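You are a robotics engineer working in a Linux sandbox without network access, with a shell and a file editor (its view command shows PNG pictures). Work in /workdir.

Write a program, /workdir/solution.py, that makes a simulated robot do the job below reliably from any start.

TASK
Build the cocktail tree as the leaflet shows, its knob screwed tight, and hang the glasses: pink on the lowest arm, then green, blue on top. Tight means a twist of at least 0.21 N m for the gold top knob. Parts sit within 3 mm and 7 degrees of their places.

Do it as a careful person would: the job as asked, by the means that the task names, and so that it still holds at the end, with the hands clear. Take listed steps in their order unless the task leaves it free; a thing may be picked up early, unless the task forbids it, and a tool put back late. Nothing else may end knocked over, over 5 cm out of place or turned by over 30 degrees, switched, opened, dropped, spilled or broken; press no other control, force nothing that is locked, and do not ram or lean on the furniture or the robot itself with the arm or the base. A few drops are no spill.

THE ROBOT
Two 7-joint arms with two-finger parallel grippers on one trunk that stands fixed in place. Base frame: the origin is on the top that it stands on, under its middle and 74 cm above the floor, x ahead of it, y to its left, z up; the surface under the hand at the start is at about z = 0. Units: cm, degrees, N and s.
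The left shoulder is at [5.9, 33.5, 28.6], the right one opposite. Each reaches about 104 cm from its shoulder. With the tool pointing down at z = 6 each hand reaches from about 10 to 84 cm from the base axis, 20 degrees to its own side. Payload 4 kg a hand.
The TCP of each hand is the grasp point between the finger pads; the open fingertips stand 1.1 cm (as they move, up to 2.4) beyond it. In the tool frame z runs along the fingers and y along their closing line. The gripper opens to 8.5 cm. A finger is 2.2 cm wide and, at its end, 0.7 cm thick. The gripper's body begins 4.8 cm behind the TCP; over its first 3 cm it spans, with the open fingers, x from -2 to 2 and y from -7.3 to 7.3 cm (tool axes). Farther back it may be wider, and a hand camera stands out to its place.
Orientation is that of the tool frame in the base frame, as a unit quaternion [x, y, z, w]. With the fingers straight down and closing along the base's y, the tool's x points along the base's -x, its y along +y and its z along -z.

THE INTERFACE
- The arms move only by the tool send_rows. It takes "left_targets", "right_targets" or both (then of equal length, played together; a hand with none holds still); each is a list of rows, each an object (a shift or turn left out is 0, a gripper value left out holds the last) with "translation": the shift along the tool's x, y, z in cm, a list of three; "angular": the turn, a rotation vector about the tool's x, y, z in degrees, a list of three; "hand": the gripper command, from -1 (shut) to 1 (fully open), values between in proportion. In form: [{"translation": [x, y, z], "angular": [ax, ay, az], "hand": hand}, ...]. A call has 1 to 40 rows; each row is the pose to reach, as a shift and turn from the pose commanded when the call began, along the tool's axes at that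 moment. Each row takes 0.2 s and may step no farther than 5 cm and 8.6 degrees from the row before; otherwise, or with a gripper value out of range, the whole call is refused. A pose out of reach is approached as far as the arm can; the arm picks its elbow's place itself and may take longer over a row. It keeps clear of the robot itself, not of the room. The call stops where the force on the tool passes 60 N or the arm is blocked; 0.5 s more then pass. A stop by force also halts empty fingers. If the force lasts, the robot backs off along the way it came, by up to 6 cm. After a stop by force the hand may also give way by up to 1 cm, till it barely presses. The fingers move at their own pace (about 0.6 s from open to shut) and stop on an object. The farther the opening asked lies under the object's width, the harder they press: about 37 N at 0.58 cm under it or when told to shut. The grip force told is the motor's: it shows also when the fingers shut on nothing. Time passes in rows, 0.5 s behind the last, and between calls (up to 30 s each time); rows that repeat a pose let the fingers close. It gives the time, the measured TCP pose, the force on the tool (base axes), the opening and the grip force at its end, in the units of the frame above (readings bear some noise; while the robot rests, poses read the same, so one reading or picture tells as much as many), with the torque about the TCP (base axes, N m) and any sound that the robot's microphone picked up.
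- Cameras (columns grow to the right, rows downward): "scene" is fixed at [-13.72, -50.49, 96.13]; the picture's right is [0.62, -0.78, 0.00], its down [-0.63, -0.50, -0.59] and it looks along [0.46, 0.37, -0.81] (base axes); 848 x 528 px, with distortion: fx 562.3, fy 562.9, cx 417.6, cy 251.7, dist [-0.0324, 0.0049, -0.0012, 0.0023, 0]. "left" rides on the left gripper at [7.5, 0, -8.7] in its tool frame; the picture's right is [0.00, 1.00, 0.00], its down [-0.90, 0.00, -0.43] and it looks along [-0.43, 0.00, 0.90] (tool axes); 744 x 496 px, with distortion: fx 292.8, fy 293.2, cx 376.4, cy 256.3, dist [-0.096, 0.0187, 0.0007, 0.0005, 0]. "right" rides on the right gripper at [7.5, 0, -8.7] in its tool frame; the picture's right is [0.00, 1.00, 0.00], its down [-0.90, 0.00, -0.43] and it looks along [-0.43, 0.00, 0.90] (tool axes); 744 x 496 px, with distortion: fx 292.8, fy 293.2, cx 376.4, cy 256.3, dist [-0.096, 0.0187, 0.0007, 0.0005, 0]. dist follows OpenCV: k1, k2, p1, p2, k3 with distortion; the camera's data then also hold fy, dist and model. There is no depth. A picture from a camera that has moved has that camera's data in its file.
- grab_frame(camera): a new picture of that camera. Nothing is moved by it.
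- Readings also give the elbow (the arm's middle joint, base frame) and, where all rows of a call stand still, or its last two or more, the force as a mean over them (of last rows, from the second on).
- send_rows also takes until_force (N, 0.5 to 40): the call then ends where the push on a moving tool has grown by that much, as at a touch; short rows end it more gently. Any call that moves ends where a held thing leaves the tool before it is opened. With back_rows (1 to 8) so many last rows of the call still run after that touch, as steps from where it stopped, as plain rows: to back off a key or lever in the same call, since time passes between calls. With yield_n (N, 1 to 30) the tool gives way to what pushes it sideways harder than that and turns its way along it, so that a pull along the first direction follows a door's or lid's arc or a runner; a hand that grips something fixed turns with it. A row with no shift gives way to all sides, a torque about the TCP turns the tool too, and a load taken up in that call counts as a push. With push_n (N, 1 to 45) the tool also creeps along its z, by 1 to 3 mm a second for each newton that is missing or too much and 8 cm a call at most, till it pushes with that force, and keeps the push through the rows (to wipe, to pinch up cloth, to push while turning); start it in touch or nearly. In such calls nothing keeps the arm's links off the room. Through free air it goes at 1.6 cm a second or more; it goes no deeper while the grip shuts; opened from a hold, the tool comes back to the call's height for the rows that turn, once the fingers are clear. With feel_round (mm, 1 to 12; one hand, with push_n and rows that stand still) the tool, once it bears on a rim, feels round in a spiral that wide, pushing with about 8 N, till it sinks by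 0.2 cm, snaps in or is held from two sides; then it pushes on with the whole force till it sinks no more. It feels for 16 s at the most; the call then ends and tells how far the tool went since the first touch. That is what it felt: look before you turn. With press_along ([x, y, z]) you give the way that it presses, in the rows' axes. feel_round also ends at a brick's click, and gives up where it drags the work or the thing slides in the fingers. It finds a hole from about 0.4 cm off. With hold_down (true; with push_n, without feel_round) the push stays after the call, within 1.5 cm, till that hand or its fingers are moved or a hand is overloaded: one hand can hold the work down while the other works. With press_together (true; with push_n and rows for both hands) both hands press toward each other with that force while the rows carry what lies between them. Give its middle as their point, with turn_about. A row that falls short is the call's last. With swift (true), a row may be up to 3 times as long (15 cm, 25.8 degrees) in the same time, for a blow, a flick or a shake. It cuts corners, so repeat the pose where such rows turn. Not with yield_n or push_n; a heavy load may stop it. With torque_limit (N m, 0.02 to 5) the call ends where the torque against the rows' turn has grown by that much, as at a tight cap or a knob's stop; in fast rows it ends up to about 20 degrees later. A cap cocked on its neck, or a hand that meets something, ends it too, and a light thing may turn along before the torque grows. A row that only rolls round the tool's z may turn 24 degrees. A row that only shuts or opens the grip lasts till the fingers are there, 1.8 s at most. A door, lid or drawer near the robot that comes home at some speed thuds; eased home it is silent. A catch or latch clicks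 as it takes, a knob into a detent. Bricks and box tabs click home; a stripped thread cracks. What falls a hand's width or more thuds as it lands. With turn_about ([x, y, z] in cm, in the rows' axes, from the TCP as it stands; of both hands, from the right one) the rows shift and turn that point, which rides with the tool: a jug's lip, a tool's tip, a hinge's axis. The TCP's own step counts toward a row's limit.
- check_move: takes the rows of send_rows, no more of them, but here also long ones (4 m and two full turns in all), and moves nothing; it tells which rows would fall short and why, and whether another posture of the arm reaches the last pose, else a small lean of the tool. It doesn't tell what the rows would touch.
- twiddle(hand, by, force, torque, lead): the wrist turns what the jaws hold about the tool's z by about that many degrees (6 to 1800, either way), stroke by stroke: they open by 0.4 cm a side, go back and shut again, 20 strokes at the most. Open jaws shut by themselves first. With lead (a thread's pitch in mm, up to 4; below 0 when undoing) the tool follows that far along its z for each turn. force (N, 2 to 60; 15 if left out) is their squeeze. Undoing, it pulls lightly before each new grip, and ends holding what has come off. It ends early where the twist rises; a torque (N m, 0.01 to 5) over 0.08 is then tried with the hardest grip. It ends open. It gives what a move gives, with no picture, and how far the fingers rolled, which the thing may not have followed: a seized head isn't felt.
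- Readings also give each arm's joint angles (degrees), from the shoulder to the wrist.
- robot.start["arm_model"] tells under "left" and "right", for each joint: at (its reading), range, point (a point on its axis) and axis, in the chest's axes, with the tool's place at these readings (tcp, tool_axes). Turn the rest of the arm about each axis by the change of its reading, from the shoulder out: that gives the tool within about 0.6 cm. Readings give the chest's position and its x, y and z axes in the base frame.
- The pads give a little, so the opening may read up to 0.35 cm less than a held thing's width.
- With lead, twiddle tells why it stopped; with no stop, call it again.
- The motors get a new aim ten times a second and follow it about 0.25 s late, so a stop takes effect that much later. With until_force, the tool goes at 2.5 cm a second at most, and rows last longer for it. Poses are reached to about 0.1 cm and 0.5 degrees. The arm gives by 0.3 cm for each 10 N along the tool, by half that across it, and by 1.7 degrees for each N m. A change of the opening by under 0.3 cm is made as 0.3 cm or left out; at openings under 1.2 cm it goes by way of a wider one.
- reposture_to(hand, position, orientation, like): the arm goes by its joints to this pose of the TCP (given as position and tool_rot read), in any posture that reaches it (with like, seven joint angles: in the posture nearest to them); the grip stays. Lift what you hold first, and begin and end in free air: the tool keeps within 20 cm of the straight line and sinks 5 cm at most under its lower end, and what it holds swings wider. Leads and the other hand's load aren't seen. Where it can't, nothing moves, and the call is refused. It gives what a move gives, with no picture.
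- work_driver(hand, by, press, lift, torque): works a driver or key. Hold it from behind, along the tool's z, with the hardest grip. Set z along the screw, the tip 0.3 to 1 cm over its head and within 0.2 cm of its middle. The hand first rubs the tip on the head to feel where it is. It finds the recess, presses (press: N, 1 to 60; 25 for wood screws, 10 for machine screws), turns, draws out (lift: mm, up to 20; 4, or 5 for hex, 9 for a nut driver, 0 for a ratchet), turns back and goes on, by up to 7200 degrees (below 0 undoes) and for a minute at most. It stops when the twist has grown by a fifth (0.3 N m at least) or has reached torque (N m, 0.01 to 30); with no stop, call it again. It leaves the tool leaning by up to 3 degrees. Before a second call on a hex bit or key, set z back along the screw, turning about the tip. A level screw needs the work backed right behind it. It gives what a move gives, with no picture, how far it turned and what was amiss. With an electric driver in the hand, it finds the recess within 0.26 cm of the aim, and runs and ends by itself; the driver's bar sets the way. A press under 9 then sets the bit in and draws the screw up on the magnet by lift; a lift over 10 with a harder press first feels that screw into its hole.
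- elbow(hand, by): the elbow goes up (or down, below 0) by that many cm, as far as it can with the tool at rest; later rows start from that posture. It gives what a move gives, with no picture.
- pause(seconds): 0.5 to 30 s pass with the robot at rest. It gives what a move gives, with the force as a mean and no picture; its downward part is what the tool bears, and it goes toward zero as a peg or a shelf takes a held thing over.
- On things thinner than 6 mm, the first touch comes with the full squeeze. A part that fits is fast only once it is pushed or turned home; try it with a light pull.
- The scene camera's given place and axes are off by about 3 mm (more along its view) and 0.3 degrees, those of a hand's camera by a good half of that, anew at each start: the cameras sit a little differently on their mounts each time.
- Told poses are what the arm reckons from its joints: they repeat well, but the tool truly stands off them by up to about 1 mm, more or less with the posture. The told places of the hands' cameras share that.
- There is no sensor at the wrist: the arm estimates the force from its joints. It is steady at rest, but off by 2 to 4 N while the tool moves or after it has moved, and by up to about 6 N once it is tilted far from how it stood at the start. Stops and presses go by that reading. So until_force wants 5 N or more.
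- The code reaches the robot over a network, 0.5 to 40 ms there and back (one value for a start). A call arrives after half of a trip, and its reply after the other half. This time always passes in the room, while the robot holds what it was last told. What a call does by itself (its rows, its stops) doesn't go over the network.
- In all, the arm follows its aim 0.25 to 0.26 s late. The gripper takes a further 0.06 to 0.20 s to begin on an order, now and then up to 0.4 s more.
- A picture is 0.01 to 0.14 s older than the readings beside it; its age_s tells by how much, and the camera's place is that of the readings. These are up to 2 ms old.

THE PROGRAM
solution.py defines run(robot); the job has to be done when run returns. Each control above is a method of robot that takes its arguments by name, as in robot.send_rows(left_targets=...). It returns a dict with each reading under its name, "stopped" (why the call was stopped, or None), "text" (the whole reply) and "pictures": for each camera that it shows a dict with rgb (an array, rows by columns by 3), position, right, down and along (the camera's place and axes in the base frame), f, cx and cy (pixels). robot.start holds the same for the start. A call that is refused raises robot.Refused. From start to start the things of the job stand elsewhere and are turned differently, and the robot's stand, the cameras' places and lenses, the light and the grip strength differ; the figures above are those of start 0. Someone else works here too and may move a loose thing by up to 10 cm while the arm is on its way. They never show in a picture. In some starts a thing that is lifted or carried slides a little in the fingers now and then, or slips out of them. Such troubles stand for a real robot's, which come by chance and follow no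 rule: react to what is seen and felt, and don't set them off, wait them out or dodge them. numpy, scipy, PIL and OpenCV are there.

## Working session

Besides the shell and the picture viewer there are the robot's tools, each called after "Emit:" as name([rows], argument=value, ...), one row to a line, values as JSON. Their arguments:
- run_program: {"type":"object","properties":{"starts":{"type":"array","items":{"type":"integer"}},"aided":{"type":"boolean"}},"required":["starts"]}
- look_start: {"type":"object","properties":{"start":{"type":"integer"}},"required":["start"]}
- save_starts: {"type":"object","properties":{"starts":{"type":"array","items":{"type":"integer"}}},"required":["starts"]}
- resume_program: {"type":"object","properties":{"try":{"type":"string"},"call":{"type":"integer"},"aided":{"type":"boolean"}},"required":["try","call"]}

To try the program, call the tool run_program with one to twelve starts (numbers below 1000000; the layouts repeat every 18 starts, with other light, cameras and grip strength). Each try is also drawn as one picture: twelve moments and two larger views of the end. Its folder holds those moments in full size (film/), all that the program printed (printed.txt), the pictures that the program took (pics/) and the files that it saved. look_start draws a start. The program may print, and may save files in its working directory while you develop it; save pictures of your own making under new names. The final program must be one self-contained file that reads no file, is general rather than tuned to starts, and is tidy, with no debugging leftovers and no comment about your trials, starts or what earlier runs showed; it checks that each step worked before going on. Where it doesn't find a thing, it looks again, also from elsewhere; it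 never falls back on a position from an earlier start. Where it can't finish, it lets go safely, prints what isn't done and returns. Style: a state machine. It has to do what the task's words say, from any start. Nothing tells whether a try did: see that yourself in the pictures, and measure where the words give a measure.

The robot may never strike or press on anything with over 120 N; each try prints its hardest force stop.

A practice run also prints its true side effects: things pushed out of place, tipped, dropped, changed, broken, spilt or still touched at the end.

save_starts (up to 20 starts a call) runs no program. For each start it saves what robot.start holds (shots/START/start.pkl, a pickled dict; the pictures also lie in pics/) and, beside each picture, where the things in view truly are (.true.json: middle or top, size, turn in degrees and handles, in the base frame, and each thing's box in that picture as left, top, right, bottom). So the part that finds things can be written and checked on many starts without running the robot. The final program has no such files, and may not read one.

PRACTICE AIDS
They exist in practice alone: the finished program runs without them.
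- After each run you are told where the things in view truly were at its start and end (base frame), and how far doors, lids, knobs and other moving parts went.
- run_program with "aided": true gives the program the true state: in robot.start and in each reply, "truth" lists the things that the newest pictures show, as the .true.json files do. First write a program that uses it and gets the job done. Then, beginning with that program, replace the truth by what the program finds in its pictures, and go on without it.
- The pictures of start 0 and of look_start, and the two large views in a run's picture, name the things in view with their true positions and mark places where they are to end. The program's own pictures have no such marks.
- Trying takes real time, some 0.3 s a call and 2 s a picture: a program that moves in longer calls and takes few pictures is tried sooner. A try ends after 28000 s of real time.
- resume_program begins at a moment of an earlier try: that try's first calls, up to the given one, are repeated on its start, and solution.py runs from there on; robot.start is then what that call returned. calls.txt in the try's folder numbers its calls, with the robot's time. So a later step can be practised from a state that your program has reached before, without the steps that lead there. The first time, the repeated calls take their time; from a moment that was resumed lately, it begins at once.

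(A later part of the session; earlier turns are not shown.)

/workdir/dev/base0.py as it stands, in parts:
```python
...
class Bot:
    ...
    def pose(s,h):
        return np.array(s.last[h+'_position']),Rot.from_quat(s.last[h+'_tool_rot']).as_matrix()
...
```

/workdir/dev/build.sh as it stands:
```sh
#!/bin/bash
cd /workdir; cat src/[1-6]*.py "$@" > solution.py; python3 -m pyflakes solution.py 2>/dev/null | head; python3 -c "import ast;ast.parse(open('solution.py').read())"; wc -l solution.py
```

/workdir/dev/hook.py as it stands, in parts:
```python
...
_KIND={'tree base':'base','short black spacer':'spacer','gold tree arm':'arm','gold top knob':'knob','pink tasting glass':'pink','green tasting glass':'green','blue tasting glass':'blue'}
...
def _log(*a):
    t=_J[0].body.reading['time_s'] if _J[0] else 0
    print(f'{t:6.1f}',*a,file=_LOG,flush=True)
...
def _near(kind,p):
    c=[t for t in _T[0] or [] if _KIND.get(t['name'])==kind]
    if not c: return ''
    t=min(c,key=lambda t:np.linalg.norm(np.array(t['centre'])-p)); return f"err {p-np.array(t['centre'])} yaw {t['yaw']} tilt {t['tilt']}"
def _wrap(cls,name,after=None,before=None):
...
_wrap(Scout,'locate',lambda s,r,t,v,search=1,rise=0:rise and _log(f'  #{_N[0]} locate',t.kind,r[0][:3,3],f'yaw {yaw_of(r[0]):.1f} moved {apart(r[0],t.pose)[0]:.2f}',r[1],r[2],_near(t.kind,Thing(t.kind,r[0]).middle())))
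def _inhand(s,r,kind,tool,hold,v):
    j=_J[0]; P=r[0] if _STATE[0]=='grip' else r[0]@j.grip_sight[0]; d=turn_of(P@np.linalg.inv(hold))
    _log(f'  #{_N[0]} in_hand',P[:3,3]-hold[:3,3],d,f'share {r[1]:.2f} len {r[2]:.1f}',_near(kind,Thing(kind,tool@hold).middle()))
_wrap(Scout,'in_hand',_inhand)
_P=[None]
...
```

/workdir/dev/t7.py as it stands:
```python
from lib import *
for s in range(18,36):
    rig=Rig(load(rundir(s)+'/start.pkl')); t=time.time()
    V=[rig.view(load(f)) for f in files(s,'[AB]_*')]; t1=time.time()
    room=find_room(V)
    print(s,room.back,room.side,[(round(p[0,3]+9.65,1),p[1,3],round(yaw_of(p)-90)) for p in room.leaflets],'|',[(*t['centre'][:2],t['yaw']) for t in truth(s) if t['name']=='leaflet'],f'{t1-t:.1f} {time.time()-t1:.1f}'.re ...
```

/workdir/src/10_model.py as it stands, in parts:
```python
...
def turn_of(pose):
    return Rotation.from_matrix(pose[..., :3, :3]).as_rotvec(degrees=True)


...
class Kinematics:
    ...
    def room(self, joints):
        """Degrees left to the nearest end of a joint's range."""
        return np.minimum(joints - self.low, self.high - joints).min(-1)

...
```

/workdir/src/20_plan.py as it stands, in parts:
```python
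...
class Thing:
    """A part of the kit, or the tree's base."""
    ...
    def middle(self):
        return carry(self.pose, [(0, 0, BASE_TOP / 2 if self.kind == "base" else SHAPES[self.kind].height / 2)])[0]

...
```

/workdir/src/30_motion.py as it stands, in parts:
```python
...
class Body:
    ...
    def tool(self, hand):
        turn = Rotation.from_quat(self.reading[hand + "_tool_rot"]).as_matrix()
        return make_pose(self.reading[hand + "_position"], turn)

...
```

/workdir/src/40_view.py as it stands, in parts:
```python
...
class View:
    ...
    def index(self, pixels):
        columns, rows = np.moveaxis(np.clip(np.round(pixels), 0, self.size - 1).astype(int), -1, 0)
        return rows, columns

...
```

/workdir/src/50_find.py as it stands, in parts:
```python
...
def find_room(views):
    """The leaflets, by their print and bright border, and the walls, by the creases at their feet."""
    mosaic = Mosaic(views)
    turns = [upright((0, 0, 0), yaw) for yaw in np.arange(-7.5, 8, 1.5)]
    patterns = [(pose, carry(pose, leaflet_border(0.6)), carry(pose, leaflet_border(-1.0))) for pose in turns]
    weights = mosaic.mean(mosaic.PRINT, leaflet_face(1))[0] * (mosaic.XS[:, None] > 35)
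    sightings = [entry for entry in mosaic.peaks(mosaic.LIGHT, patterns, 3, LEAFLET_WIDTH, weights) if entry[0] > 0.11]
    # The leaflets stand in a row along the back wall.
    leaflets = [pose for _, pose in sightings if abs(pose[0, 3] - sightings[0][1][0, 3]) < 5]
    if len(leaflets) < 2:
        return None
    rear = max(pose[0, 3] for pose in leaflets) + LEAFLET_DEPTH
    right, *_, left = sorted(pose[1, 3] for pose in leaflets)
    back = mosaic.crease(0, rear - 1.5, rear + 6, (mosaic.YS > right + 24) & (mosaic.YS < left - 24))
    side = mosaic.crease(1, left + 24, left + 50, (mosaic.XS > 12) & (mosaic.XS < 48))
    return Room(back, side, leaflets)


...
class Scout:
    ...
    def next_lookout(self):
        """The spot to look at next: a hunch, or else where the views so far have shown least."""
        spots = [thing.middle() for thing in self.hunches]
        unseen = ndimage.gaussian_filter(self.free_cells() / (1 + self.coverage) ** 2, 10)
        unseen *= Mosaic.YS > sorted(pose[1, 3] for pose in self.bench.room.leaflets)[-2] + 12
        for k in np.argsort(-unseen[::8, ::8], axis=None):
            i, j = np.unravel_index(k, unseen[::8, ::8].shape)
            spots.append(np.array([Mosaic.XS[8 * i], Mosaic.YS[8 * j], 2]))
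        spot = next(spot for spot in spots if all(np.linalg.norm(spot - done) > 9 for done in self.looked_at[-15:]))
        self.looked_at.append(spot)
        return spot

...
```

```bash
cd /workdir/dev && python3 t7.py 2>&1 | sed 's/np.float64//g' | cut -c1-200; cd .. && python3 - <<'EOF'
p='dev/hook.py'; s=open(p).read()
old=s[s.index("def _inhand"):s.index("_wrap(Scout,'in_hand'")]
new='''def _err(kind,P):
    p=Thing(kind,P).middle(); c=[np.array(t['centre']) for t in _T[0] or [] if _KIND.get(t['name'])==kind]
    return p-min(c,key=lambda t:np.linalg.norm(t-p)) if c else None
def _inhand(s,r,kind,tool,hold,v):
    j=_J[0]; P=r[0] if _STATE[0]=='grip' else r[0]@j.grip_sight[0]; d=turn_of(P@np.linalg.inv(hold))
    _log(f'  #{_N[0]} in_hand',P[:3,3]-hold[:3,3],d,f'share {r[1]:.2f} len {r[2]:.1f}',_near(kind,Thing(kind,tool@hold).middle()),'raw',_err(kind,tool@r[0]))
'''
s=s.replace(old,new); open(p,'w').write(s)
EOF
dev/build.sh dev/hook.py
```

```text
18 69.0 65.5 [((59.2), (-73.5), -90), ((58.2), (37.5), -92)] | [(57.8, 36.9, -91.0)] 0.1 2.4
19 64.5 110.5 [((54.2), (-29.0), -90), ((53.6), (84.0), -88), ((49.6), (-103.0), -90)] | [(53.9, -28.0, -90.0), (53.5, 83.8, -90.0)] 0.1 2.4
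20 69.0 86.0 [((58.6), (54.5), -92), ((59.2), (-54.0), -90)] | [(58.4, 54.2, -91.0)] 0.1 2.4
21 69.0 56.0 [((57.6), (18.5), -86), ((58.6), (-83.5), -90)] | [(57.7, 18.8, -86.0)] 0.1 2.4
22 69.0 85.5 [((59.2), (-54.0), -90), ((59.2), (57.5), -88)] | [(58.9, 57.6, -89.0), (58.9, -53.0, -90.0)] 0.1 2.4
23 69.0 96.0 [((58.6), (-43.0), -90), ((58.2), (62.0), -86)] | [(57.7, 62.3, -86.0), (58.9, -43.0, -90.0)] 0.1 2.3
24 68.0 55.0 [((58.6), (-83.0), -90), ((59.6), (24.5), -90)] | [(59.6, 23.9, -90.0)] 0.1 2.4
25 69.0 86.0 [((58.2), (53.0), -92), ((59.2), (-54.0), -90)] | [(58.0, 52.6, -90.0)] 0.1 2.4
26 69.0 56.0 [((59.2), (-83.5), -92), ((59.2), (23.0), -93)] | [(58.7, 22.0, -93.0)] 0.1 2.4
27 68.5 55.5 [((58.6), (-83.0), -90), ((58.2), (25.5), -88)] | [(58.1, 25.3, -89.0), (58.9, -83.0, -90.0)] 0.1 2.6
28 68.0 45.5 [((58.6), (-93.5), -90), ((58.2), (12.5), -90)] | [(58.4, 12.5, -91.0), (58.9, -93.0, -90.0)] 0.1 2.6
29 69.0 45.0 [((59.2), (-94.0), -90), ((59.2), (13.5), -90)] | [(58.9, 13.0, -90.0)] 0.1 2.7
30 69.0 86.0 [((58.6), (-53.5), -92), ((57.6), (52.0), -88)] | [(57.4, 52.0, -89.0)] 0.2 2.6
31 68.5 66.0 [((59.2), (-73.5), -90), ((57.2), (31.5), -90)] | [(57.0, 31.2, -90.0), (58.9, -73.0, -90.0)] 0.2 2.6
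32 69.0 75.5 [((59.6), (-64.0), -90), ((59.6), (44.0), -92)] | [(59.3, 43.4, -91.0), (58.9, -63.0, -90.0)] 0.1 2.5
33 64.0 60.5 [((53.6), (-78.5), -90), ((53.6), (26.0), -90)] | [(53.6, 25.9, -90.0)] 0.1 2.5
34 69.0 55.5 [((58.2), (20.5), -90), ((59.6), (-84.0), -90)] | [(58.3, 20.5, -90.0)] 0.1 2.5
35 69.0 95.5 [((59.6), (60.5), -88), ((59.2), (-43.5), -90)] | [(59.4, 60.3, -89.0), (58.9, -43.0, -90.0)] 0.1 2.5
1823 solution.py
```

```bash
cd /workdir && python3 - <<'EOF'
p='src/50_find.py'; s=open(p).read()
s=s.replace("sightings[0][1][0, 3]) < 5]","sightings[0][1][0, 3]) < 5][:2]")
s=s.replace("    right, *_, left = sorted(","    right, left = sorted(")
s=s.replace("sorted(pose[1, 3] for pose in self.bench.room.leaflets)[-2] + 12","min(pose[1, 3] for pose in self.bench.room.leaflets) + 12")
s=s.replace("    # The leaflets stand in a row along the back wall.","    # The two leaflets stand in a row along the back wall.")
open(p,'w').write(s)
EOF
dev/build.sh dev/hook.py
```

```text
1823 solution.py
```

Emit:
run_program(starts=[1,3,4,5,6,7,8,9,10,11], aided=true)

```text
start 1: the program ran to its end; ended at 864 s after 504 calls; force stops 0; side effects: none; picture: runs/014_start1/film.png
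truly, at the start (base frame, cm): tree base middle [26.5, 45.5, 10.3], turned -85.0 degrees; short black spacer middle [27.1, 57.3, 2.3], turned 172.0 degrees; gold tree arm middle [7.0, 59.3, 0.6], turned -132.0 degrees; pink tasting glass middle [18.3, 30.7, 3.3], turned -10.0 degrees; pink tasting glass middle [33.1, 17.4, 3.3], turned -33.0 degrees; short black spacer middle [5.9, 46.0, 2.3], turned 11.0 degrees; gold tree arm middle [24.5, 75.4, 0.6], turned -78.0 degrees; green tasting glass middle [11.5, 21.1, 3.3], turned 141.0 degrees; green tasting glass middle [52.2, 35.4, 3.3], turned 101.0 degrees; short black spacer middle [39.8, 43.2, 2.3], turned -93.0 degrees; gold tree arm middle [36.6, 71.7, 0.6], turned -87.0 degrees; blue tasting glass middle [23.7, 16.8, 3.3], turned -164.0 degrees; blue tasting glass middle [56.5, 17.1, 3.3], turned 130.0 degrees; gold top knob middle [36.3, 25.3, 2.2], turned -124.0 degrees; leaflet middle [53.9, -28.0, 13.3], turned -90.0 degrees
truly, at the end (base frame, cm): tree base middle [26.5, 45.5, 10.3], turned -85.0 degrees; short black spacer middle [26.4, 45.6, 10.3], turned -23.0 degrees; gold tree arm middle [26.5, 45.5, 13.2], turned 157.0 degrees; pink tasting glass middle [25.7, 54.0, 8.6], turned 134.0 degrees; pink tasting glass middle [27.3, 37.0, 8.6], turned -102.0 degrees; short black spacer middle [26.5, 45.6, 16.0], turned 93.0 degrees; gold tree arm middle [26.4, 45.5, 7.5], turned -84.0 degrees; green tasting glass middle [34.3, 42.3, 14.3], turned 118.0 degrees; green tasting glass middle [18.6, 48.7, 14.3], turned 107.0 degrees; short black spacer middle [26.4, 45.5, 4.6], turned -88.0 degrees; gold tree arm middle [26.5, 45.6, 18.9], turned 35.0 degrees; blue tasting glass middle [19.5, 40.7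, 20.0], turned -114.0 degrees; blue tasting glass middle [33.4, 50.6, 20.0], turned -105.0 degrees; gold top knob middle [26.5, 45.5, 21.6], turned -151.0 degrees
Setback: the spacer does not go down to its seat.
Setback: the spacer does not go down to its seat.
The tree is built, its knob is tight and the glasses hang.

start 3: the program ran to its end; ended at 532 s after 533 calls; force stops 0; side effects: none; picture: runs/014_start3/film.png
truly, at the start (base frame, cm): tree base middle [24.7, -7.7, 10.3], turned 94.0 degrees; gold tree arm middle [19.9, 13.6, 0.6], turned -108.0 degrees; pink tasting glass middle [39.1, -21.6, 3.3], turned -117.0 degrees; pink tasting glass middle [52.2, -20.3, 3.3], turned 179.0 degrees; short black spacer middle [53.7, -28.6, 2.3], turned -67.0 degrees; gold tree arm middle [32.9, 16.2, 0.6], turned -86.0 degrees; green tasting glass middle [10.8, -43.0, 3.3], turned -137.0 degrees; green tasting glass middle [33.5, -45.2, 3.3], turned -32.0 degrees; short black spacer middle [44.5, -6.2, 2.3], turned -105.0 degrees; gold tree arm middle [41.8, 17.8, 0.6], turned -91.0 degrees; blue tasting glass middle [29.4, -35.0, 3.3], turned -140.0 degrees; blue tasting glass middle [27.5, -22.8, 3.3], turned -29.0 degrees; gold top knob middle [41.5, -36.5, 2.2], turned 80.0 degrees; leaflet middle [57.7, 18.8, 13.3], turned -86.0 degrees
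truly, at the end (base frame, cm): tree base middle [24.7, -7.8, 10.3], turned 94.0 degrees; short black spacer middle [24.7, -7.8, 10.4], turned -71.0 degrees; gold tree arm middle [24.7, -7.8, 7.5], turned -26.0 degrees; pink tasting glass middle [39.1, -21.6, 3.3], turned -117.0 degrees; pink tasting glass middle [52.2, -20.3, 3.3], turned 179.0 degrees; short black spacer middle [24.7, -7.8, 16.1], turned -21.0 degrees; gold tree arm middle [24.7, -7.8, 13.2], turned -146.0 degrees; green tasting glass middle [10.8, -43.0, 3.3], turned -137.0 degrees; green tasting glass middle [33.5, -45.2, 3.3], turned -32.0 degrees; short black spacer middle [24.6, -7.8, 4.7], turned -131.0 degrees; gold tree arm middle [24.7, -7.8, 18.9], turned 94.0 degrees; blue tasting glass middle [29.3, -35.0, 3.3], turned -139.0 degrees; blue tasting glass middle [27.5, -22.8, 3.3], turned -29.0 degrees; gold top knob middle [34.5, -35.1, 2.2], turned 79.0 degrees
Setback: the right hand was stopped: stopped in row 1 (right hand): the held thing left the tool; the commanded pose is now the measured one.
Setback: no knob is in sight and within reach.
Setback: no knob is in sight and within reach.
Setback: no knob is in sight and within reach.
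Setback: no knob is in sight and within reach.
Setback: no knob is in sight and within reach.
Setback: no knob is in sight and within reach.
Setback: no knob is in sight and within reach.
Setback: no knob is in sight and within reach.
Setback: no knob is in sight and within reach.
Setback: no knob is in sight and within reach.
Setback: no knob is in sight and within reach.
Setback: no knob is in sight and within reach.
Setback: no knob is in sight and within reach.
Setback: no knob is in sight and within reach.
Setback: no knob is in sight and within reach.
Setback: no knob is in sight and within reach.
Setback: no knob is in sight and within reach.
Setback: no knob is in sight and within reach.
Setback: no knob is in sight and within reach.
Setback: no knob is in sight and within reach.
Setback: no knob is in sight and within reach.
Setback: no knob is in sight and within reach.
Setback: no knob is in sight and within reach.
Setback: no knob is in sight and within reach.
Setback: no knob is in sight and within reach.
Setback: no knob is in sight and within reach.
Setback: no knob is in sight and within reach.
Setback: no knob is in sight and within reach.
Setback: no knob is in sight and within reach.
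Setback: no knob is in sight and within reach.
Not done: ['knob', 'pink', 'pink', 'green', 'green', 'blue', 'blue']

start 4: the program ran to its end; ended at 162 s after 104 calls; force stops 0; side effects: ct spacer2 is still touched; picture: runs/014_start4/film.png
truly, at the start (base frame, cm): tree base middle [36.6, 22.9, 10.3], turned 101.0 degrees; short black spacer middle [38.2, 6.6, 2.3], turned 79.0 degrees; gold tree arm middle [17.1, 52.3, 0.6], turned 108.0 degrees; pink tasting glass middle [19.5, 32.7, 3.3], turned 18.0 degrees; pink tasting glass middle [32.0, -6.6, 3.3], turned 53.0 degrees; short black spacer middle [42.7, -7.9, 2.3], turned -113.0 degrees; gold tree arm middle [30.4, 47.9, 0.6], turned -82.0 degrees; green tasting glass middle [12.8, 13.4, 3.3], turned 149.0 degrees; green tasting glass middle [18.6, -3.2, 3.3], turned 35.0 degrees; short black spacer middle [43.6, 5.0, 2.3], turned -129.0 degrees; gold tree arm middle [41.8, 46.5, 0.6], turned 90.0 degrees; blue tasting glass middle [43.7, -27.3, 3.3], turned 93.0 degrees; blue tasting glass middle [18.8, -15.0, 3.3], turned 175.0 degrees; gold top knob middle [27.2, -16.4, 2.2], turned -94.0 degrees; leaflet middle [58.9, 57.6, 13.3], turned -89.0 degrees
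truly, at the end (base frame, cm): tree base middle [36.6, 22.9, 10.3], turned 101.0 degrees; short black spacer middle [36.6, 23.0, 4.7], turned 134.0 degrees; gold tree arm middle [17.1, 52.3, 0.6], turned 108.0 degrees; pink tasting glass middle [19.5, 32.7, 3.3], turned 18.0 degrees; pink tasting glass middle [32.0, -6.6, 3.3], turned 53.0 degrees; short black spacer middle [42.7, -7.9, 2.3], turned -113.0 degrees; gold tree arm middle [30.4, 47.9, 0.6], turned -82.0 degrees; green tasting glass middle [12.8, 13.4, 3.3], turned 149.0 degrees; green tasting glass middle [18.6, -3.2, 3.3], turned 35.0 degrees; short black spacer middle [36.8, 23.8, 27.8], turned -118.0 degrees; gold tree arm middle [36.6, 22.9, 7.5], turned 41.0 degrees; blue tasting glass middle [43.7, -27.3, 3.3], turned 93.0 degrees; blue tasting glass middle [18.8, -15.0, 3.3], turned 175.0 degrees; gold top knob middle [27.2, -16.4, 2.2], turned -94.0 degrees; leaflet middle [58.9, 57.6, 13.3], turned -89.0 degrees
Setback: the spacer does not go down to its seat.
Setback: no arm has a way to get there.
Setback: no arm has a way to get there.
Setback: no arm has a way to get there.
Setback: no arm has a way to get there.
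Setback: no arm has a way to get there.
Setback: no arm has a way to get there.
Setback: no arm has a way to get there.
Setback: no arm has a way to get there.
Setback: no arm has a way to get there.
Setback: no arm has a way to get there.
Setback: no arm has a way to get there.
Setback: no arm has a way to get there.
Setback: no arm has a way to get there.
Setback: no arm has a way to get there.
Setback: no arm has a way to get there.
Setback: no arm has a way to get there.
Setback: no arm has a way to get there.
Setback: no arm has a way to get there.
Setback: no arm has a way to get there.
Setback: no arm has a way to get there.
Setback: no arm has a way to get there.
Setback: no arm has a way to get there.
Setback: no arm has a way to get there.
Setback: no arm has a way to get there.
Setback: no arm has a way to get there.
Setback: no arm has a way to get there.
Setback: no arm has a way to get there.
Setback: no arm has a way to get there.
Setback: no arm has a way to get there.
Setback: no arm has a way to get there.
Not done: ['spacer', 'arm', 'spacer', 'arm', 'knob', 'pink', 'pink', 'green', 'green', 'blue', 'blue']

start 5: the program ran to its end; ended at 1049 s after 688 calls; force stops 0; side effects: none; picture: runs/014_start5/film.png
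truly, at the start (base frame, cm): tree base middle [29.6, 31.8, 10.3], turned -14.0 degrees; short black spacer middle [25.4, 9.4, 2.3], turned 11.0 degrees; gold tree arm middle [7.7, 50.1, 0.6], turned -64.0 degrees; pink tasting glass middle [44.7, 31.2, 3.3], turned 20.0 degrees; pink tasting glass middle [56.4, 17.0, 3.3], turned -84.0 degrees; short black spacer middle [39.4, -11.9, 2.3], turned -77.0 degrees; gold tree arm middle [29.2, 63.3, 0.6], turned 101.0 degrees; green tasting glass middle [17.7, 14.2, 3.3], turned 72.0 degrees; green tasting glass middle [46.9, -3.3, 3.3], turned -176.0 degrees; short black spacer middle [5.6, 13.4, 2.3], turned -32.0 degrees; gold tree arm middle [40.0, 60.7, 0.6], turned -80.0 degrees; blue tasting glass middle [8.0, 6.8, 3.3], turned 174.0 degrees; blue tasting glass middle [33.5, 13.5, 3.3], turned 124.0 degrees; gold top knob middle [35.6, -1.4, 2.2], turned -20.0 degrees; leaflet middle [57.7, 62.3, 13.3], turned -86.0 degrees
truly, at the end (base frame, cm): tree base middle [29.6, 31.8, 10.3], turned -14.0 degrees; short black spacer middle [29.7, 31.7, 4.6], turned 45.0 degrees; gold tree arm middle [29.6, 31.8, 18.9], turned 166.0 degrees; pink tasting glass middle [35.5, 38.0, 8.6], turned 123.0 degrees; pink tasting glass middle [23.7, 25.7, 8.6], turned -22.0 degrees; short black spacer middle [29.6, 31.9, 10.3], turned 13.0 degrees; gold tree arm middle [29.6, 31.8, 7.5], turned 46.0 degrees; green tasting glass middle [27.3, 40.1, 14.3], turned -168.0 degrees; green tasting glass middle [31.9, 23.6, 14.3], turned 34.0 degrees; short black spacer middle [29.7, 31.8, 16.0], turned 118.0 degrees; gold tree arm middle [29.6, 31.8, 13.2], turned -74.0 degrees; blue tasting glass middle [37.9, 29.7, 20.0],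 turned -73.0 degrees; blue tasting glass middle [21.5, 34.0, 20.0], turned -174.0 degrees; gold top knob middle [29.6, 31.8, 21.6], turned -21.0 degrees
Setback: the fingers did not shut on the arm.
Setback: the blue does not go down to its seat.
Setback: the blue does not go down to its seat.
Setback: the blue does not go down to its seat.
A part is no longer where it was.
Setback: the blue does not go down to its seat.
Setback: the blue does not go down to its seat.
A part is no longer where it was.
Setback: the blue does not go down to its seat.
The tree is built, its knob is tight and the glasses hang.

start 6: the program ran to its end; ended at 1588 s after 1368 calls; force stops 0; side effects: none; picture: runs/014_start6/film.png
truly, at the start (base frame, cm): tree base middle [19.4, -2.6, 10.3], turned -171.0 degrees; short black spacer middle [49.3, -13.0, 2.3], turned 48.0 degrees; gold tree arm middle [18.1, 20.3, 0.6], turned -74.0 degrees; pink tasting glass middle [26.0, -18.4, 3.3], turned 15.0 degrees; pink tasting glass middle [22.4, -36.1, 3.3], turned 77.0 degrees; short black spacer middle [54.5, -50.9, 2.3], turned 145.0 degrees; gold tree arm middle [31.8, 20.6, 0.6], turned -87.0 degrees; green tasting glass middle [5.1, -19.9, 3.3], turned -170.0 degrees; green tasting glass middle [43.9, -42.9, 3.3], turned 7.0 degrees; gold tree arm middle [41.5, 26.6, 0.6], turned 101.0 degrees; blue tasting glass middle [34.3, -41.8, 3.3], turned -21.0 degrees; blue tasting glass middle [47.4, -21.8, 3.3], turned 106.0 degrees; gold top knob middle [40.6, -29.4, 2.2], turned -79.0 degrees; leaflet middle [59.5, 23.9, 13.3], turned -90.0 degrees
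truly, at the end (base frame, cm): tree base middle [19.4, -2.6, 10.3], turned -171.0 degrees; short black spacer middle [19.4, -2.7, 4.7], turned -66.0 degrees; gold tree arm middle [19.4, -2.6, 7.5], turned 68.0 degrees; pink tasting glass middle [26.0, -18.4, 3.3], turned 15.0 degrees; pink tasting glass middle [22.4, -36.1, 3.3], turned 77.0 degrees; short black spacer middle [19.4, -2.7, 10.4], turned 30.0 degrees; gold tree arm middle [19.4, -2.6, 18.9], turned -170.0 degrees; green tasting glass middle [5.1, -19.9, 3.3], turned -170.0 degrees; green tasting glass middle [43.9, -42.9, 3.3], turned 7.0 degrees; short black spacer middle [19.4, -2.6, 16.1], turned -173.0 degrees; gold tree arm middle [19.4, -2.7, 13.2], turned 129.0 degrees; blue tasting glass middle [34.3, -41.8, 3.3], turned -21.0 degrees; blue tasting glass middle [47.4, -21.8, 3.3], turned 106.0 degrees; gold top knob middle [-7.0, -18.6, 1.6], turned -135.0 degrees
Setback: the spacer does not go down to its seat.
Setback: the arm does not go down to its seat.
Setback: the spacer does not go down to its seat.
A part is no longer where it was.
A part is no longer where it was.
Setback: the knob does not come tight.
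Setback: the knob does not come tight.
Setback: the knob does not come tight.
Setback: the knob does not come tight.
Setback: the knob does not come tight.
Setback: the knob does not come tight.
Setback: the knob does not come tight.
Setback: the knob does not come tight.
Setback: the knob does not come tight.
Setback: the knob does not come tight.
Setback: the knob does not come tight.
Setback: the knob does not come tight.
Setback: the knob does not come tight.
Setback: the knob does not come tight.
Setback: the knob does not come tight.
Setback: the knob does not come tight.
Setback: the knob does not come tight.
Setback: the knob does not come tight.
Setback: the knob does not come tight.
Setback: the knob does not come tight.
Setback: the knob does not come tight.
Setback: the knob does not come tight.
Setback: the knob does not come tight.
Setback: the knob does not come tight.
Setback: the knob does not come tight.
Setback: the knob does not come tight.
Setback: the knob does not come tight.
Setback: the knob does not come tight.
Not done: ['pink', 'pink', 'green', 'green', 'blue', 'blue']

start 7: the program ran to its end; ended at 1042 s after 675 calls; force stops 0; side effects: none; picture: runs/014_start7/film.png
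truly, at the start (base frame, cm): tree base middle [20.0, 23.7, 10.3], turned -6.0 degrees; short black spacer middle [15.7, -5.9, 2.3], turned -70.0 degrees; gold tree arm middle [17.6, 50.8, 0.6], turned -118.0 degrees; pink tasting glass middle [36.5, -0.6, 3.3], turned -88.0 degrees; pink tasting glass middle [55.7, 19.9, 3.3], turned 154.0 degrees; short black spacer middle [50.2, 8.0, 2.3], turned 132.0 degrees; gold tree arm middle [30.4, 50.3, 0.6], turned -87.0 degrees; green tasting glass middle [41.4, 12.2, 3.3], turned 92.0 degrees; green tasting glass middle [10.9, -20.1, 3.3], turned -108.0 degrees; short black spacer middle [63.5, -4.0, 2.3], turned -156.0 degrees; gold tree arm middle [43.1, 47.0, 0.6], turned -88.0 degrees; blue tasting glass middle [13.8, 5.7, 3.3], turned -99.0 degrees; blue tasting glass middle [39.3, -12.2, 3.3], turned 94.0 degrees; gold top knob middle [26.7, -6.1, 2.2], turned -26.0 degrees; leaflet middle [58.0, 52.6, 13.3], turned -90.0 degrees
truly, at the end (base frame, cm): tree base middle [20.0, 23.7, 10.3], turned -6.0 degrees; short black spacer middle [19.9, 23.6, 4.6], turned -124.0 degrees; gold tree arm middle [20.0, 23.6, 13.2], turned 114.0 degrees; pink tasting glass middle [14.9, 16.7, 8.6], turned 116.0 degrees; pink tasting glass middle [25.1, 30.6, 8.6], turned -62.0 degrees; short black spacer middle [20.0, 23.6, 10.3], turned 141.0 degrees; gold tree arm middle [20.0, 23.7, 7.5], turned -126.0 degrees; green tasting glass middle [16.4, 31.3, 14.3], turned -153.0 degrees; green tasting glass middle [23.5, 15.8, 14.3], turned 112.0 degrees; short black spacer middle [19.9, 23.6, 16.0], turned -72.0 degrees; gold tree arm middle [20.0, 23.6, 18.9], turned -6.0 degrees; blue tasting glass middle [11.4, 24.5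, 20.0], turned -106.0 degrees; blue tasting glass middle [28.5, 22.6, 20.0], turned 88.0 degrees; gold top knob middle [20.0, 23.7, 21.6], turned 11.0 degrees
Setback: the left hand was stopped: stopped in row 2 (left hand): the held thing left the tool; the commanded pose is now the measured one.
Setback: the knob does not go down to its seat.
Setback: the fingers did not shut on the knob.
Setback: the knob does not go down to its seat.
Setback: the knob does not go down to its seat.
Setback: the green does not go down to its seat.
The tree is built, its knob is tight and the glasses hang.

start 8: the program ran to its end; ended at 577 s after 317 calls; force stops 0; side effects: ct knob is still touched; picture: runs/014_start8/film.png
truly, at the start (base frame, cm): tree base middle [48.3, -16.7, 10.3], turned -85.0 degrees; short black spacer middle [32.4, -3.8, 2.3], turned 101.0 degrees; gold tree arm middle [12.7, 13.9, 0.6], turned 76.0 degrees; pink tasting glass middle [25.2, -5.0, 3.3], turned 4.0 degrees; pink tasting glass middle [10.0, -6.2, 3.3], turned -89.0 degrees; short black spacer middle [45.6, -39.5, 2.3], turned 39.0 degrees; gold tree arm middle [23.6, 14.0, 0.6], turned 83.0 degrees; green tasting glass middle [29.4, -32.3, 3.3], turned 41.0 degrees; green tasting glass middle [18.4, -45.6, 3.3], turned 75.0 degrees; short black spacer middle [30.0, -17.8, 2.3], turned 126.0 degrees; gold tree arm middle [34.8, 17.4, 0.6], turned -93.0 degrees; blue tasting glass middle [14.7, -26.1, 3.3], turned 74.0 degrees; blue tasting glass middle [60.1, -38.5, 3.3], turned 86.0 degrees; gold top knob middle [39.2, -32.2, 2.2], turned 141.0 degrees; leaflet middle [58.7, 22.0, 13.3], turned -93.0 degrees
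truly, at the end (base frame, cm): tree base middle [48.0, -17.1, 10.6], turned -85.0 degrees; short black spacer middle [48.1, -17.1, 10.6], turned 151.0 degrees; gold tree arm middle [47.8, -17.4, 19.2], turned 35.0 degrees; pink tasting glass middle [25.2, -5.0, 3.3], turned 4.0 degrees; pink tasting glass middle [10.0, -6.2, 3.3], turned -89.0 degrees; short black spacer middle [47.9, -17.3, 16.3], turned 89.0 degrees; gold tree arm middle [48.1, -17.0, 7.8], turned 95.0 degrees; green tasting glass middle [29.4, -32.3, 3.3], turned 41.0 degrees; green tasting glass middle [18.4, -45.6, 3.3], turned 75.0 degrees; short black spacer middle [48.2, -16.8, 5.0], turned -175.0 degrees; gold tree arm middle [47.9, -17.2, 13.5], turned 155.0 degrees; blue tasting glass middle [14.7, -26.1, 3.3], turned 74.0 degrees; blue tasting glass middle [60.1, -38.5, 3.3], turned 86.0 degrees; gold top knob middle [47.8, -17.5, 21.9], turned -92.0 degrees; leaflet middle [58.7, 22.0, 13.3], turned -93.0 degrees
Setback: the knob does not go down to its seat.
Setback: the right hand was stopped: the move fell short.
Setback: the right hand was stopped: the move fell short.
Setback: the right hand was stopped: the move fell short.
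Setback: the right hand was stopped: the move fell short.
Setback: the right hand was stopped: the move fell short.
Setback: the right hand was stopped: the move fell short.
Setback: the right hand was stopped: the move fell short.
Setback: the right hand was stopped: the move fell short.
Setback: the right hand was stopped: the move fell short.
Setback: the right hand was stopped: the move fell short.
Setback: the right hand was stopped: the move fell short.
Setback: the right hand was stopped: the move fell short.
Setback: the right hand was stopped: the move fell short.
Setback: the right hand was stopped: the move fell short.
Setback: the right hand was stopped: the move fell short.
Setback: the right hand was stopped: the move fell short.
Setback: the right hand was stopped: the move fell short.
Setback: the right hand was stopped: the move fell short.
Setback: the right hand was stopped: the move fell short.
Setback: the right hand was stopped: the move fell short.
Setback: the right hand was stopped: the move fell short.
Setback: the right hand was stopped: the move fell short.
Setback: the right hand was stopped: the move fell short.
Setback: the right hand was stopped: the move fell short.
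Setback: the right hand was stopped: the move fell short.
Setback: the right hand was stopped: the move fell short.
Setback: the right hand was stopped: the move fell short.
Setback: the right hand was stopped: the move fell short.
Setback: the right hand was stopped: the move fell short.
Setback: the right hand was stopped: the move fell short.
Not done: ['pink', 'pink', 'green', 'green', 'blue', 'blue']

start 9: the program ran to its end; ended at 1709 s after 2323 calls; force stops 0; side effects: none; picture: runs/014_start9/film.png
truly, at the start (base frame, cm): tree base middle [31.4, -6.1, 10.3], turned 91.0 degrees; short black spacer middle [34.2, -33.8, 2.3], turned 158.0 degrees; gold tree arm middle [11.1, 6.5, 0.6], turned -88.0 degrees; pink tasting glass middle [50.8, -19.2, 3.3], turned 79.0 degrees; pink tasting glass middle [56.9, -35.9, 3.3], turned 100.0 degrees; short black spacer middle [19.6, -41.0, 2.3], turned -80.0 degrees; gold tree arm middle [32.8, 16.8, 0.6], turned -85.0 degrees; green tasting glass middle [24.5, -31.5, 3.3], turned -18.0 degrees; green tasting glass middle [12.3, -13.9, 3.3], turned -152.0 degrees; short black spacer middle [45.6, -51.1, 2.3], turned 4.0 degrees; gold tree arm middle [42.2, 22.0, 0.6], turned -84.0 degrees; blue tasting glass middle [28.8, -57.3, 3.3], turned -30.0 degrees; blue tasting glass middle [34.1, -25.5, 3.3], turned -39.0 degrees; gold top knob middle [26.1, -42.6, 2.2], turned -36.0 degrees; leaflet middle [58.1, 25.3, 13.3], turned -89.0 degrees; leaflet middle [58.9, -83.0, 13.3], turned -90.0 degrees
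truly, at the end (base frame, cm): tree base middle [31.4, -6.1, 10.3], turned 91.0 degrees; gold tree arm middle [31.4, -6.1, 18.9], turned -91.0 degrees; pink tasting glass middle [38.8, -10.5, 8.6], turned -42.0 degrees; pink tasting glass middle [24.0, -1.8, 8.6], turned 10.0 degrees; short black spacer middle [31.5, -6.1, 16.0], turned -96.0 degrees; gold tree arm middle [31.4, -6.1, 7.5], turned -30.0 degrees; green tasting glass middle [23.9, -10.3, 14.3], turned 146.0 degrees; green tasting glass middle [38.9, -2.0, 14.3], turned -93.0 degrees; gold tree arm middle [31.4, -6.1, 13.2], turned 29.0 degrees; blue tasting glass middle [31.3, -14.7, 20.0], turned -45.0 degrees; blue tasting glass middle [31.5, 2.3, 20.0], turned -70.0 degrees; gold top knob middle [31.4, -6.1, 21.6], turned 73.0 degrees
Setback: the spacer does not go down to its seat.
Setback: the knob does not go down to its seat.
The tree is built, its knob is tight and the glasses hang.

start 10: the program ran to its end; ended at 1050 s after 759 calls; force stops 0; side effects: none; picture: runs/014_start10/film.png
truly, at the start (base frame, cm): tree base middle [17.5, -16.8, 10.3], turned -12.0 degrees; short black spacer middle [41.8, -39.4, 2.3], turned -69.0 degrees; gold tree arm middle [18.2, 6.9, 0.6], turned -123.0 degrees; pink tasting glass middle [19.8, -31.6, 3.3], turned -153.0 degrees; pink tasting glass middle [33.2, -38.7, 3.3], turned -112.0 degrees; short black spacer middle [12.9, -42.8, 2.3], turned -44.0 degrees; gold tree arm middle [32.6, 7.3, 0.6], turned -81.0 degrees; green tasting glass middle [39.4, -69.0, 3.3], turned 136.0 degrees; green tasting glass middle [20.2, -65.0, 3.3], turned -156.0 degrees; short black spacer middle [35.6, -26.5, 2.3], turned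 -128.0 degrees; gold tree arm middle [43.0, 6.2, 0.6], turned 84.0 degrees; blue tasting glass middle [51.1, -53.6, 3.3], turned -109.0 degrees; blue tasting glass middle [41.5, -12.3, 3.3], turned -160.0 degrees; gold top knob middle [43.7, -33.0, 2.2], turned -22.0 degrees; leaflet middle [58.4, 12.5, 13.3], turned -91.0 degrees
truly, at the end (base frame, cm): tree base middle [17.5, -16.8, 10.3], turned -12.0 degrees; short black spacer middle [17.5, -16.8, 10.3], turned -125.0 degrees; gold tree arm middle [17.5, -16.8, 18.9], turned -72.0 degrees; pink tasting glass middle [25.9, -18.6, 8.6], turned -166.0 degrees; pink tasting glass middle [9.1, -15.0, 8.6], turned 2.0 degrees; short black spacer middle [17.5, -16.8, 16.0], turned -11.0 degrees; gold tree arm middle [17.5, -16.8, 7.5], turned -12.0 degrees; green tasting glass middle [23.2, -10.5, 14.3], turned 124.0 degrees; green tasting glass middle [11.8, -23.1, 14.3], turned -94.0 degrees; short black spacer middle [17.5, -16.8, 4.6], turned 177.0 degrees; gold tree arm middle [17.5, -16.8, 13.2], turned 48.0 degrees; blue tasting glass middle [14.8, -8.7, 20.0], turned -72.0 degrees; blue tasting glass middle [36.2, -11.0, 2.6], turned 31.0 degrees; gold top knob middle [17.5, -16.8, 21.6], turned 8.0 degrees
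Setback: the spacer does not go down to its seat.
Setback: the left hand was stopped: stopped in row 4 (left hand): the force on the tool changed by as much as was asked; the commanded pose now lies on the row's line, as far along as the tool got.
Setback: the blue does not go down to its seat.
Setback: no blue is in sight and within reach.
Setback: no blue is in sight and within reach.
Setback: no blue is in sight and within reach.
Setback: no blue is in sight and within reach.
Setback: no blue is in sight and within reach.
Setback: no blue is in sight and within reach.
Setback: no blue is in sight and within reach.
Setback: no blue is in sight and within reach.
Setback: no blue is in sight and within reach.
Setback: no blue is in sight and within reach.
Setback: no blue is in sight and within reach.
Setback: no blue is in sight and within reach.
Setback: no blue is in sight and within reach.
Setback: no blue is in sight and within reach.
Setback: no blue is in sight and within reach.
Setback: no blue is in sight and within reach.
Setback: no blue is in sight and within reach.
Setback: no blue is in sight and within reach.
Setback: no blue is in sight and within reach.
Setback: no blue is in sight and within reach.
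Setback: no blue is in sight and within reach.
Setback: no blue is in sight and within reach.
Setback: no blue is in sight and within reach.
Setback: no blue is in sight and within reach.
Setback: no blue is in sight and within reach.
Setback: no blue is in sight and within reach.
Setback: no blue is in sight and within reach.
Setback: no blue is in sight and within reach.
Not done: ['blue']

start 11: the program ran to its end; ended at 500 s after 444 calls; force stops 0; side effects: ct knob is still touched; picture: runs/014_start11/film.png
truly, at the start (base frame, cm): tree base middle [35.4, -24.3, 10.3], turned 50.0 degrees; short black spacer middle [38.9, -40.3, 2.3], turned -107.0 degrees; gold tree arm middle [11.5, 13.1, 0.6], turned -18.0 degrees; pink tasting glass middle [57.3, -20.8, 3.3], turned -125.0 degrees; short black spacer middle [49.9, -55.9, 2.3], turned 174.0 degrees; gold tree arm middle [30.8, 7.8, 0.6], turned -86.0 degrees; green tasting glass middle [15.2, -29.0, 3.3], turned 8.0 degrees; green tasting glass middle [34.6, -50.9, 3.3], turned 30.0 degrees; short black spacer middle [20.2, -41.9, 2.3], turned -137.0 degrees; gold tree arm middle [41.0, 7.9, 0.6], turned -84.0 degrees; blue tasting glass middle [49.0, -46.7, 3.3], turned -129.0 degrees; blue tasting glass middle [56.0, -32.2, 3.3], turned -111.0 degrees; gold top knob middle [13.8, -59.9, 2.2], turned -81.0 degrees; leaflet middle [58.9, 13.0, 13.3], turned -90.0 degrees
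truly, at the end (base frame, cm): tree base middle [35.4, -24.3, 10.3], turned 50.0 degrees; short black spacer middle [35.4, -24.3, 4.7], turned -72.0 degrees; gold tree arm middle [35.4, -24.3, 18.9], turned 50.0 degrees; pink tasting glass middle [10.7, -18.9, 3.3], turned 52.0 degrees; pink tasting glass middle [57.3, -20.8, 3.3], turned -125.0 degrees; short black spacer middle [35.4, -24.3, 16.1], turned -122.0 degrees; gold tree arm middle [35.4, -24.3, 7.5], turned -68.0 degrees; green tasting glass middle [15.2, -29.0, 3.3], turned 8.0 degrees; green tasting glass middle [34.6, -50.9, 3.3], turned 30.0 degrees; short black spacer middle [35.4, -24.4, 10.4], turned -136.0 degrees; gold tree arm middle [35.4, -24.3, 13.2], turned -11.0 degrees; blue tasting glass middle [49.0, -46.7, 3.3], turned -129.0 degrees; blue tasting glass middle [56.0, -32.2, 3.3], turned -111.0 degrees; gold top knob middle [35.4, -24.3, 27.1], turned 13.0 degrees
Setback: the right hand was stopped: stopped in row 2 (right hand): the held thing left the tool; the commanded pose is now the measured one.
Setback: the fingers did not shut on the arm.
Setback: the knob does not go down to its seat.
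Setback: the knob does not go down to its seat.
Setback: no arm has a way to get there.
Setback: no arm has a way to get there.
Setback: no arm has a way to get there.
Setback: no arm has a way to get there.
Setback: no arm has a way to get there.
Setback: no arm has a way to get there.
Setback: no arm has a way to get there.
Setback: no arm has a way to get there.
Setback: no arm has a way to get there.
Setback: no arm has a way to get there.
Setback: no arm has a way to get there.
Setback: no arm has a way to get there.
Setback: no arm has a way to get there.
Setback: no arm has a way to get there.
Setback: no arm has a way to get there.
Setback: no arm has a way to get there.
Setback: no arm has a way to get there.
Setback: no arm has a way to get there.
Setback: no arm has a way to get there.
Setback: no arm has a way to get there.
Setback: no arm has a way to get there.
Setback: no arm has a way to get there.
Setback: no arm has a way to get there.
Setback: no arm has a way to get there.
Setback: no arm has a way to get there.
Setback: no arm has a way to get there.
Setback: no arm has a way to get there.
Not done: ['knob', 'pink', 'pink', 'green', 'green', 'blue', 'blue']
```

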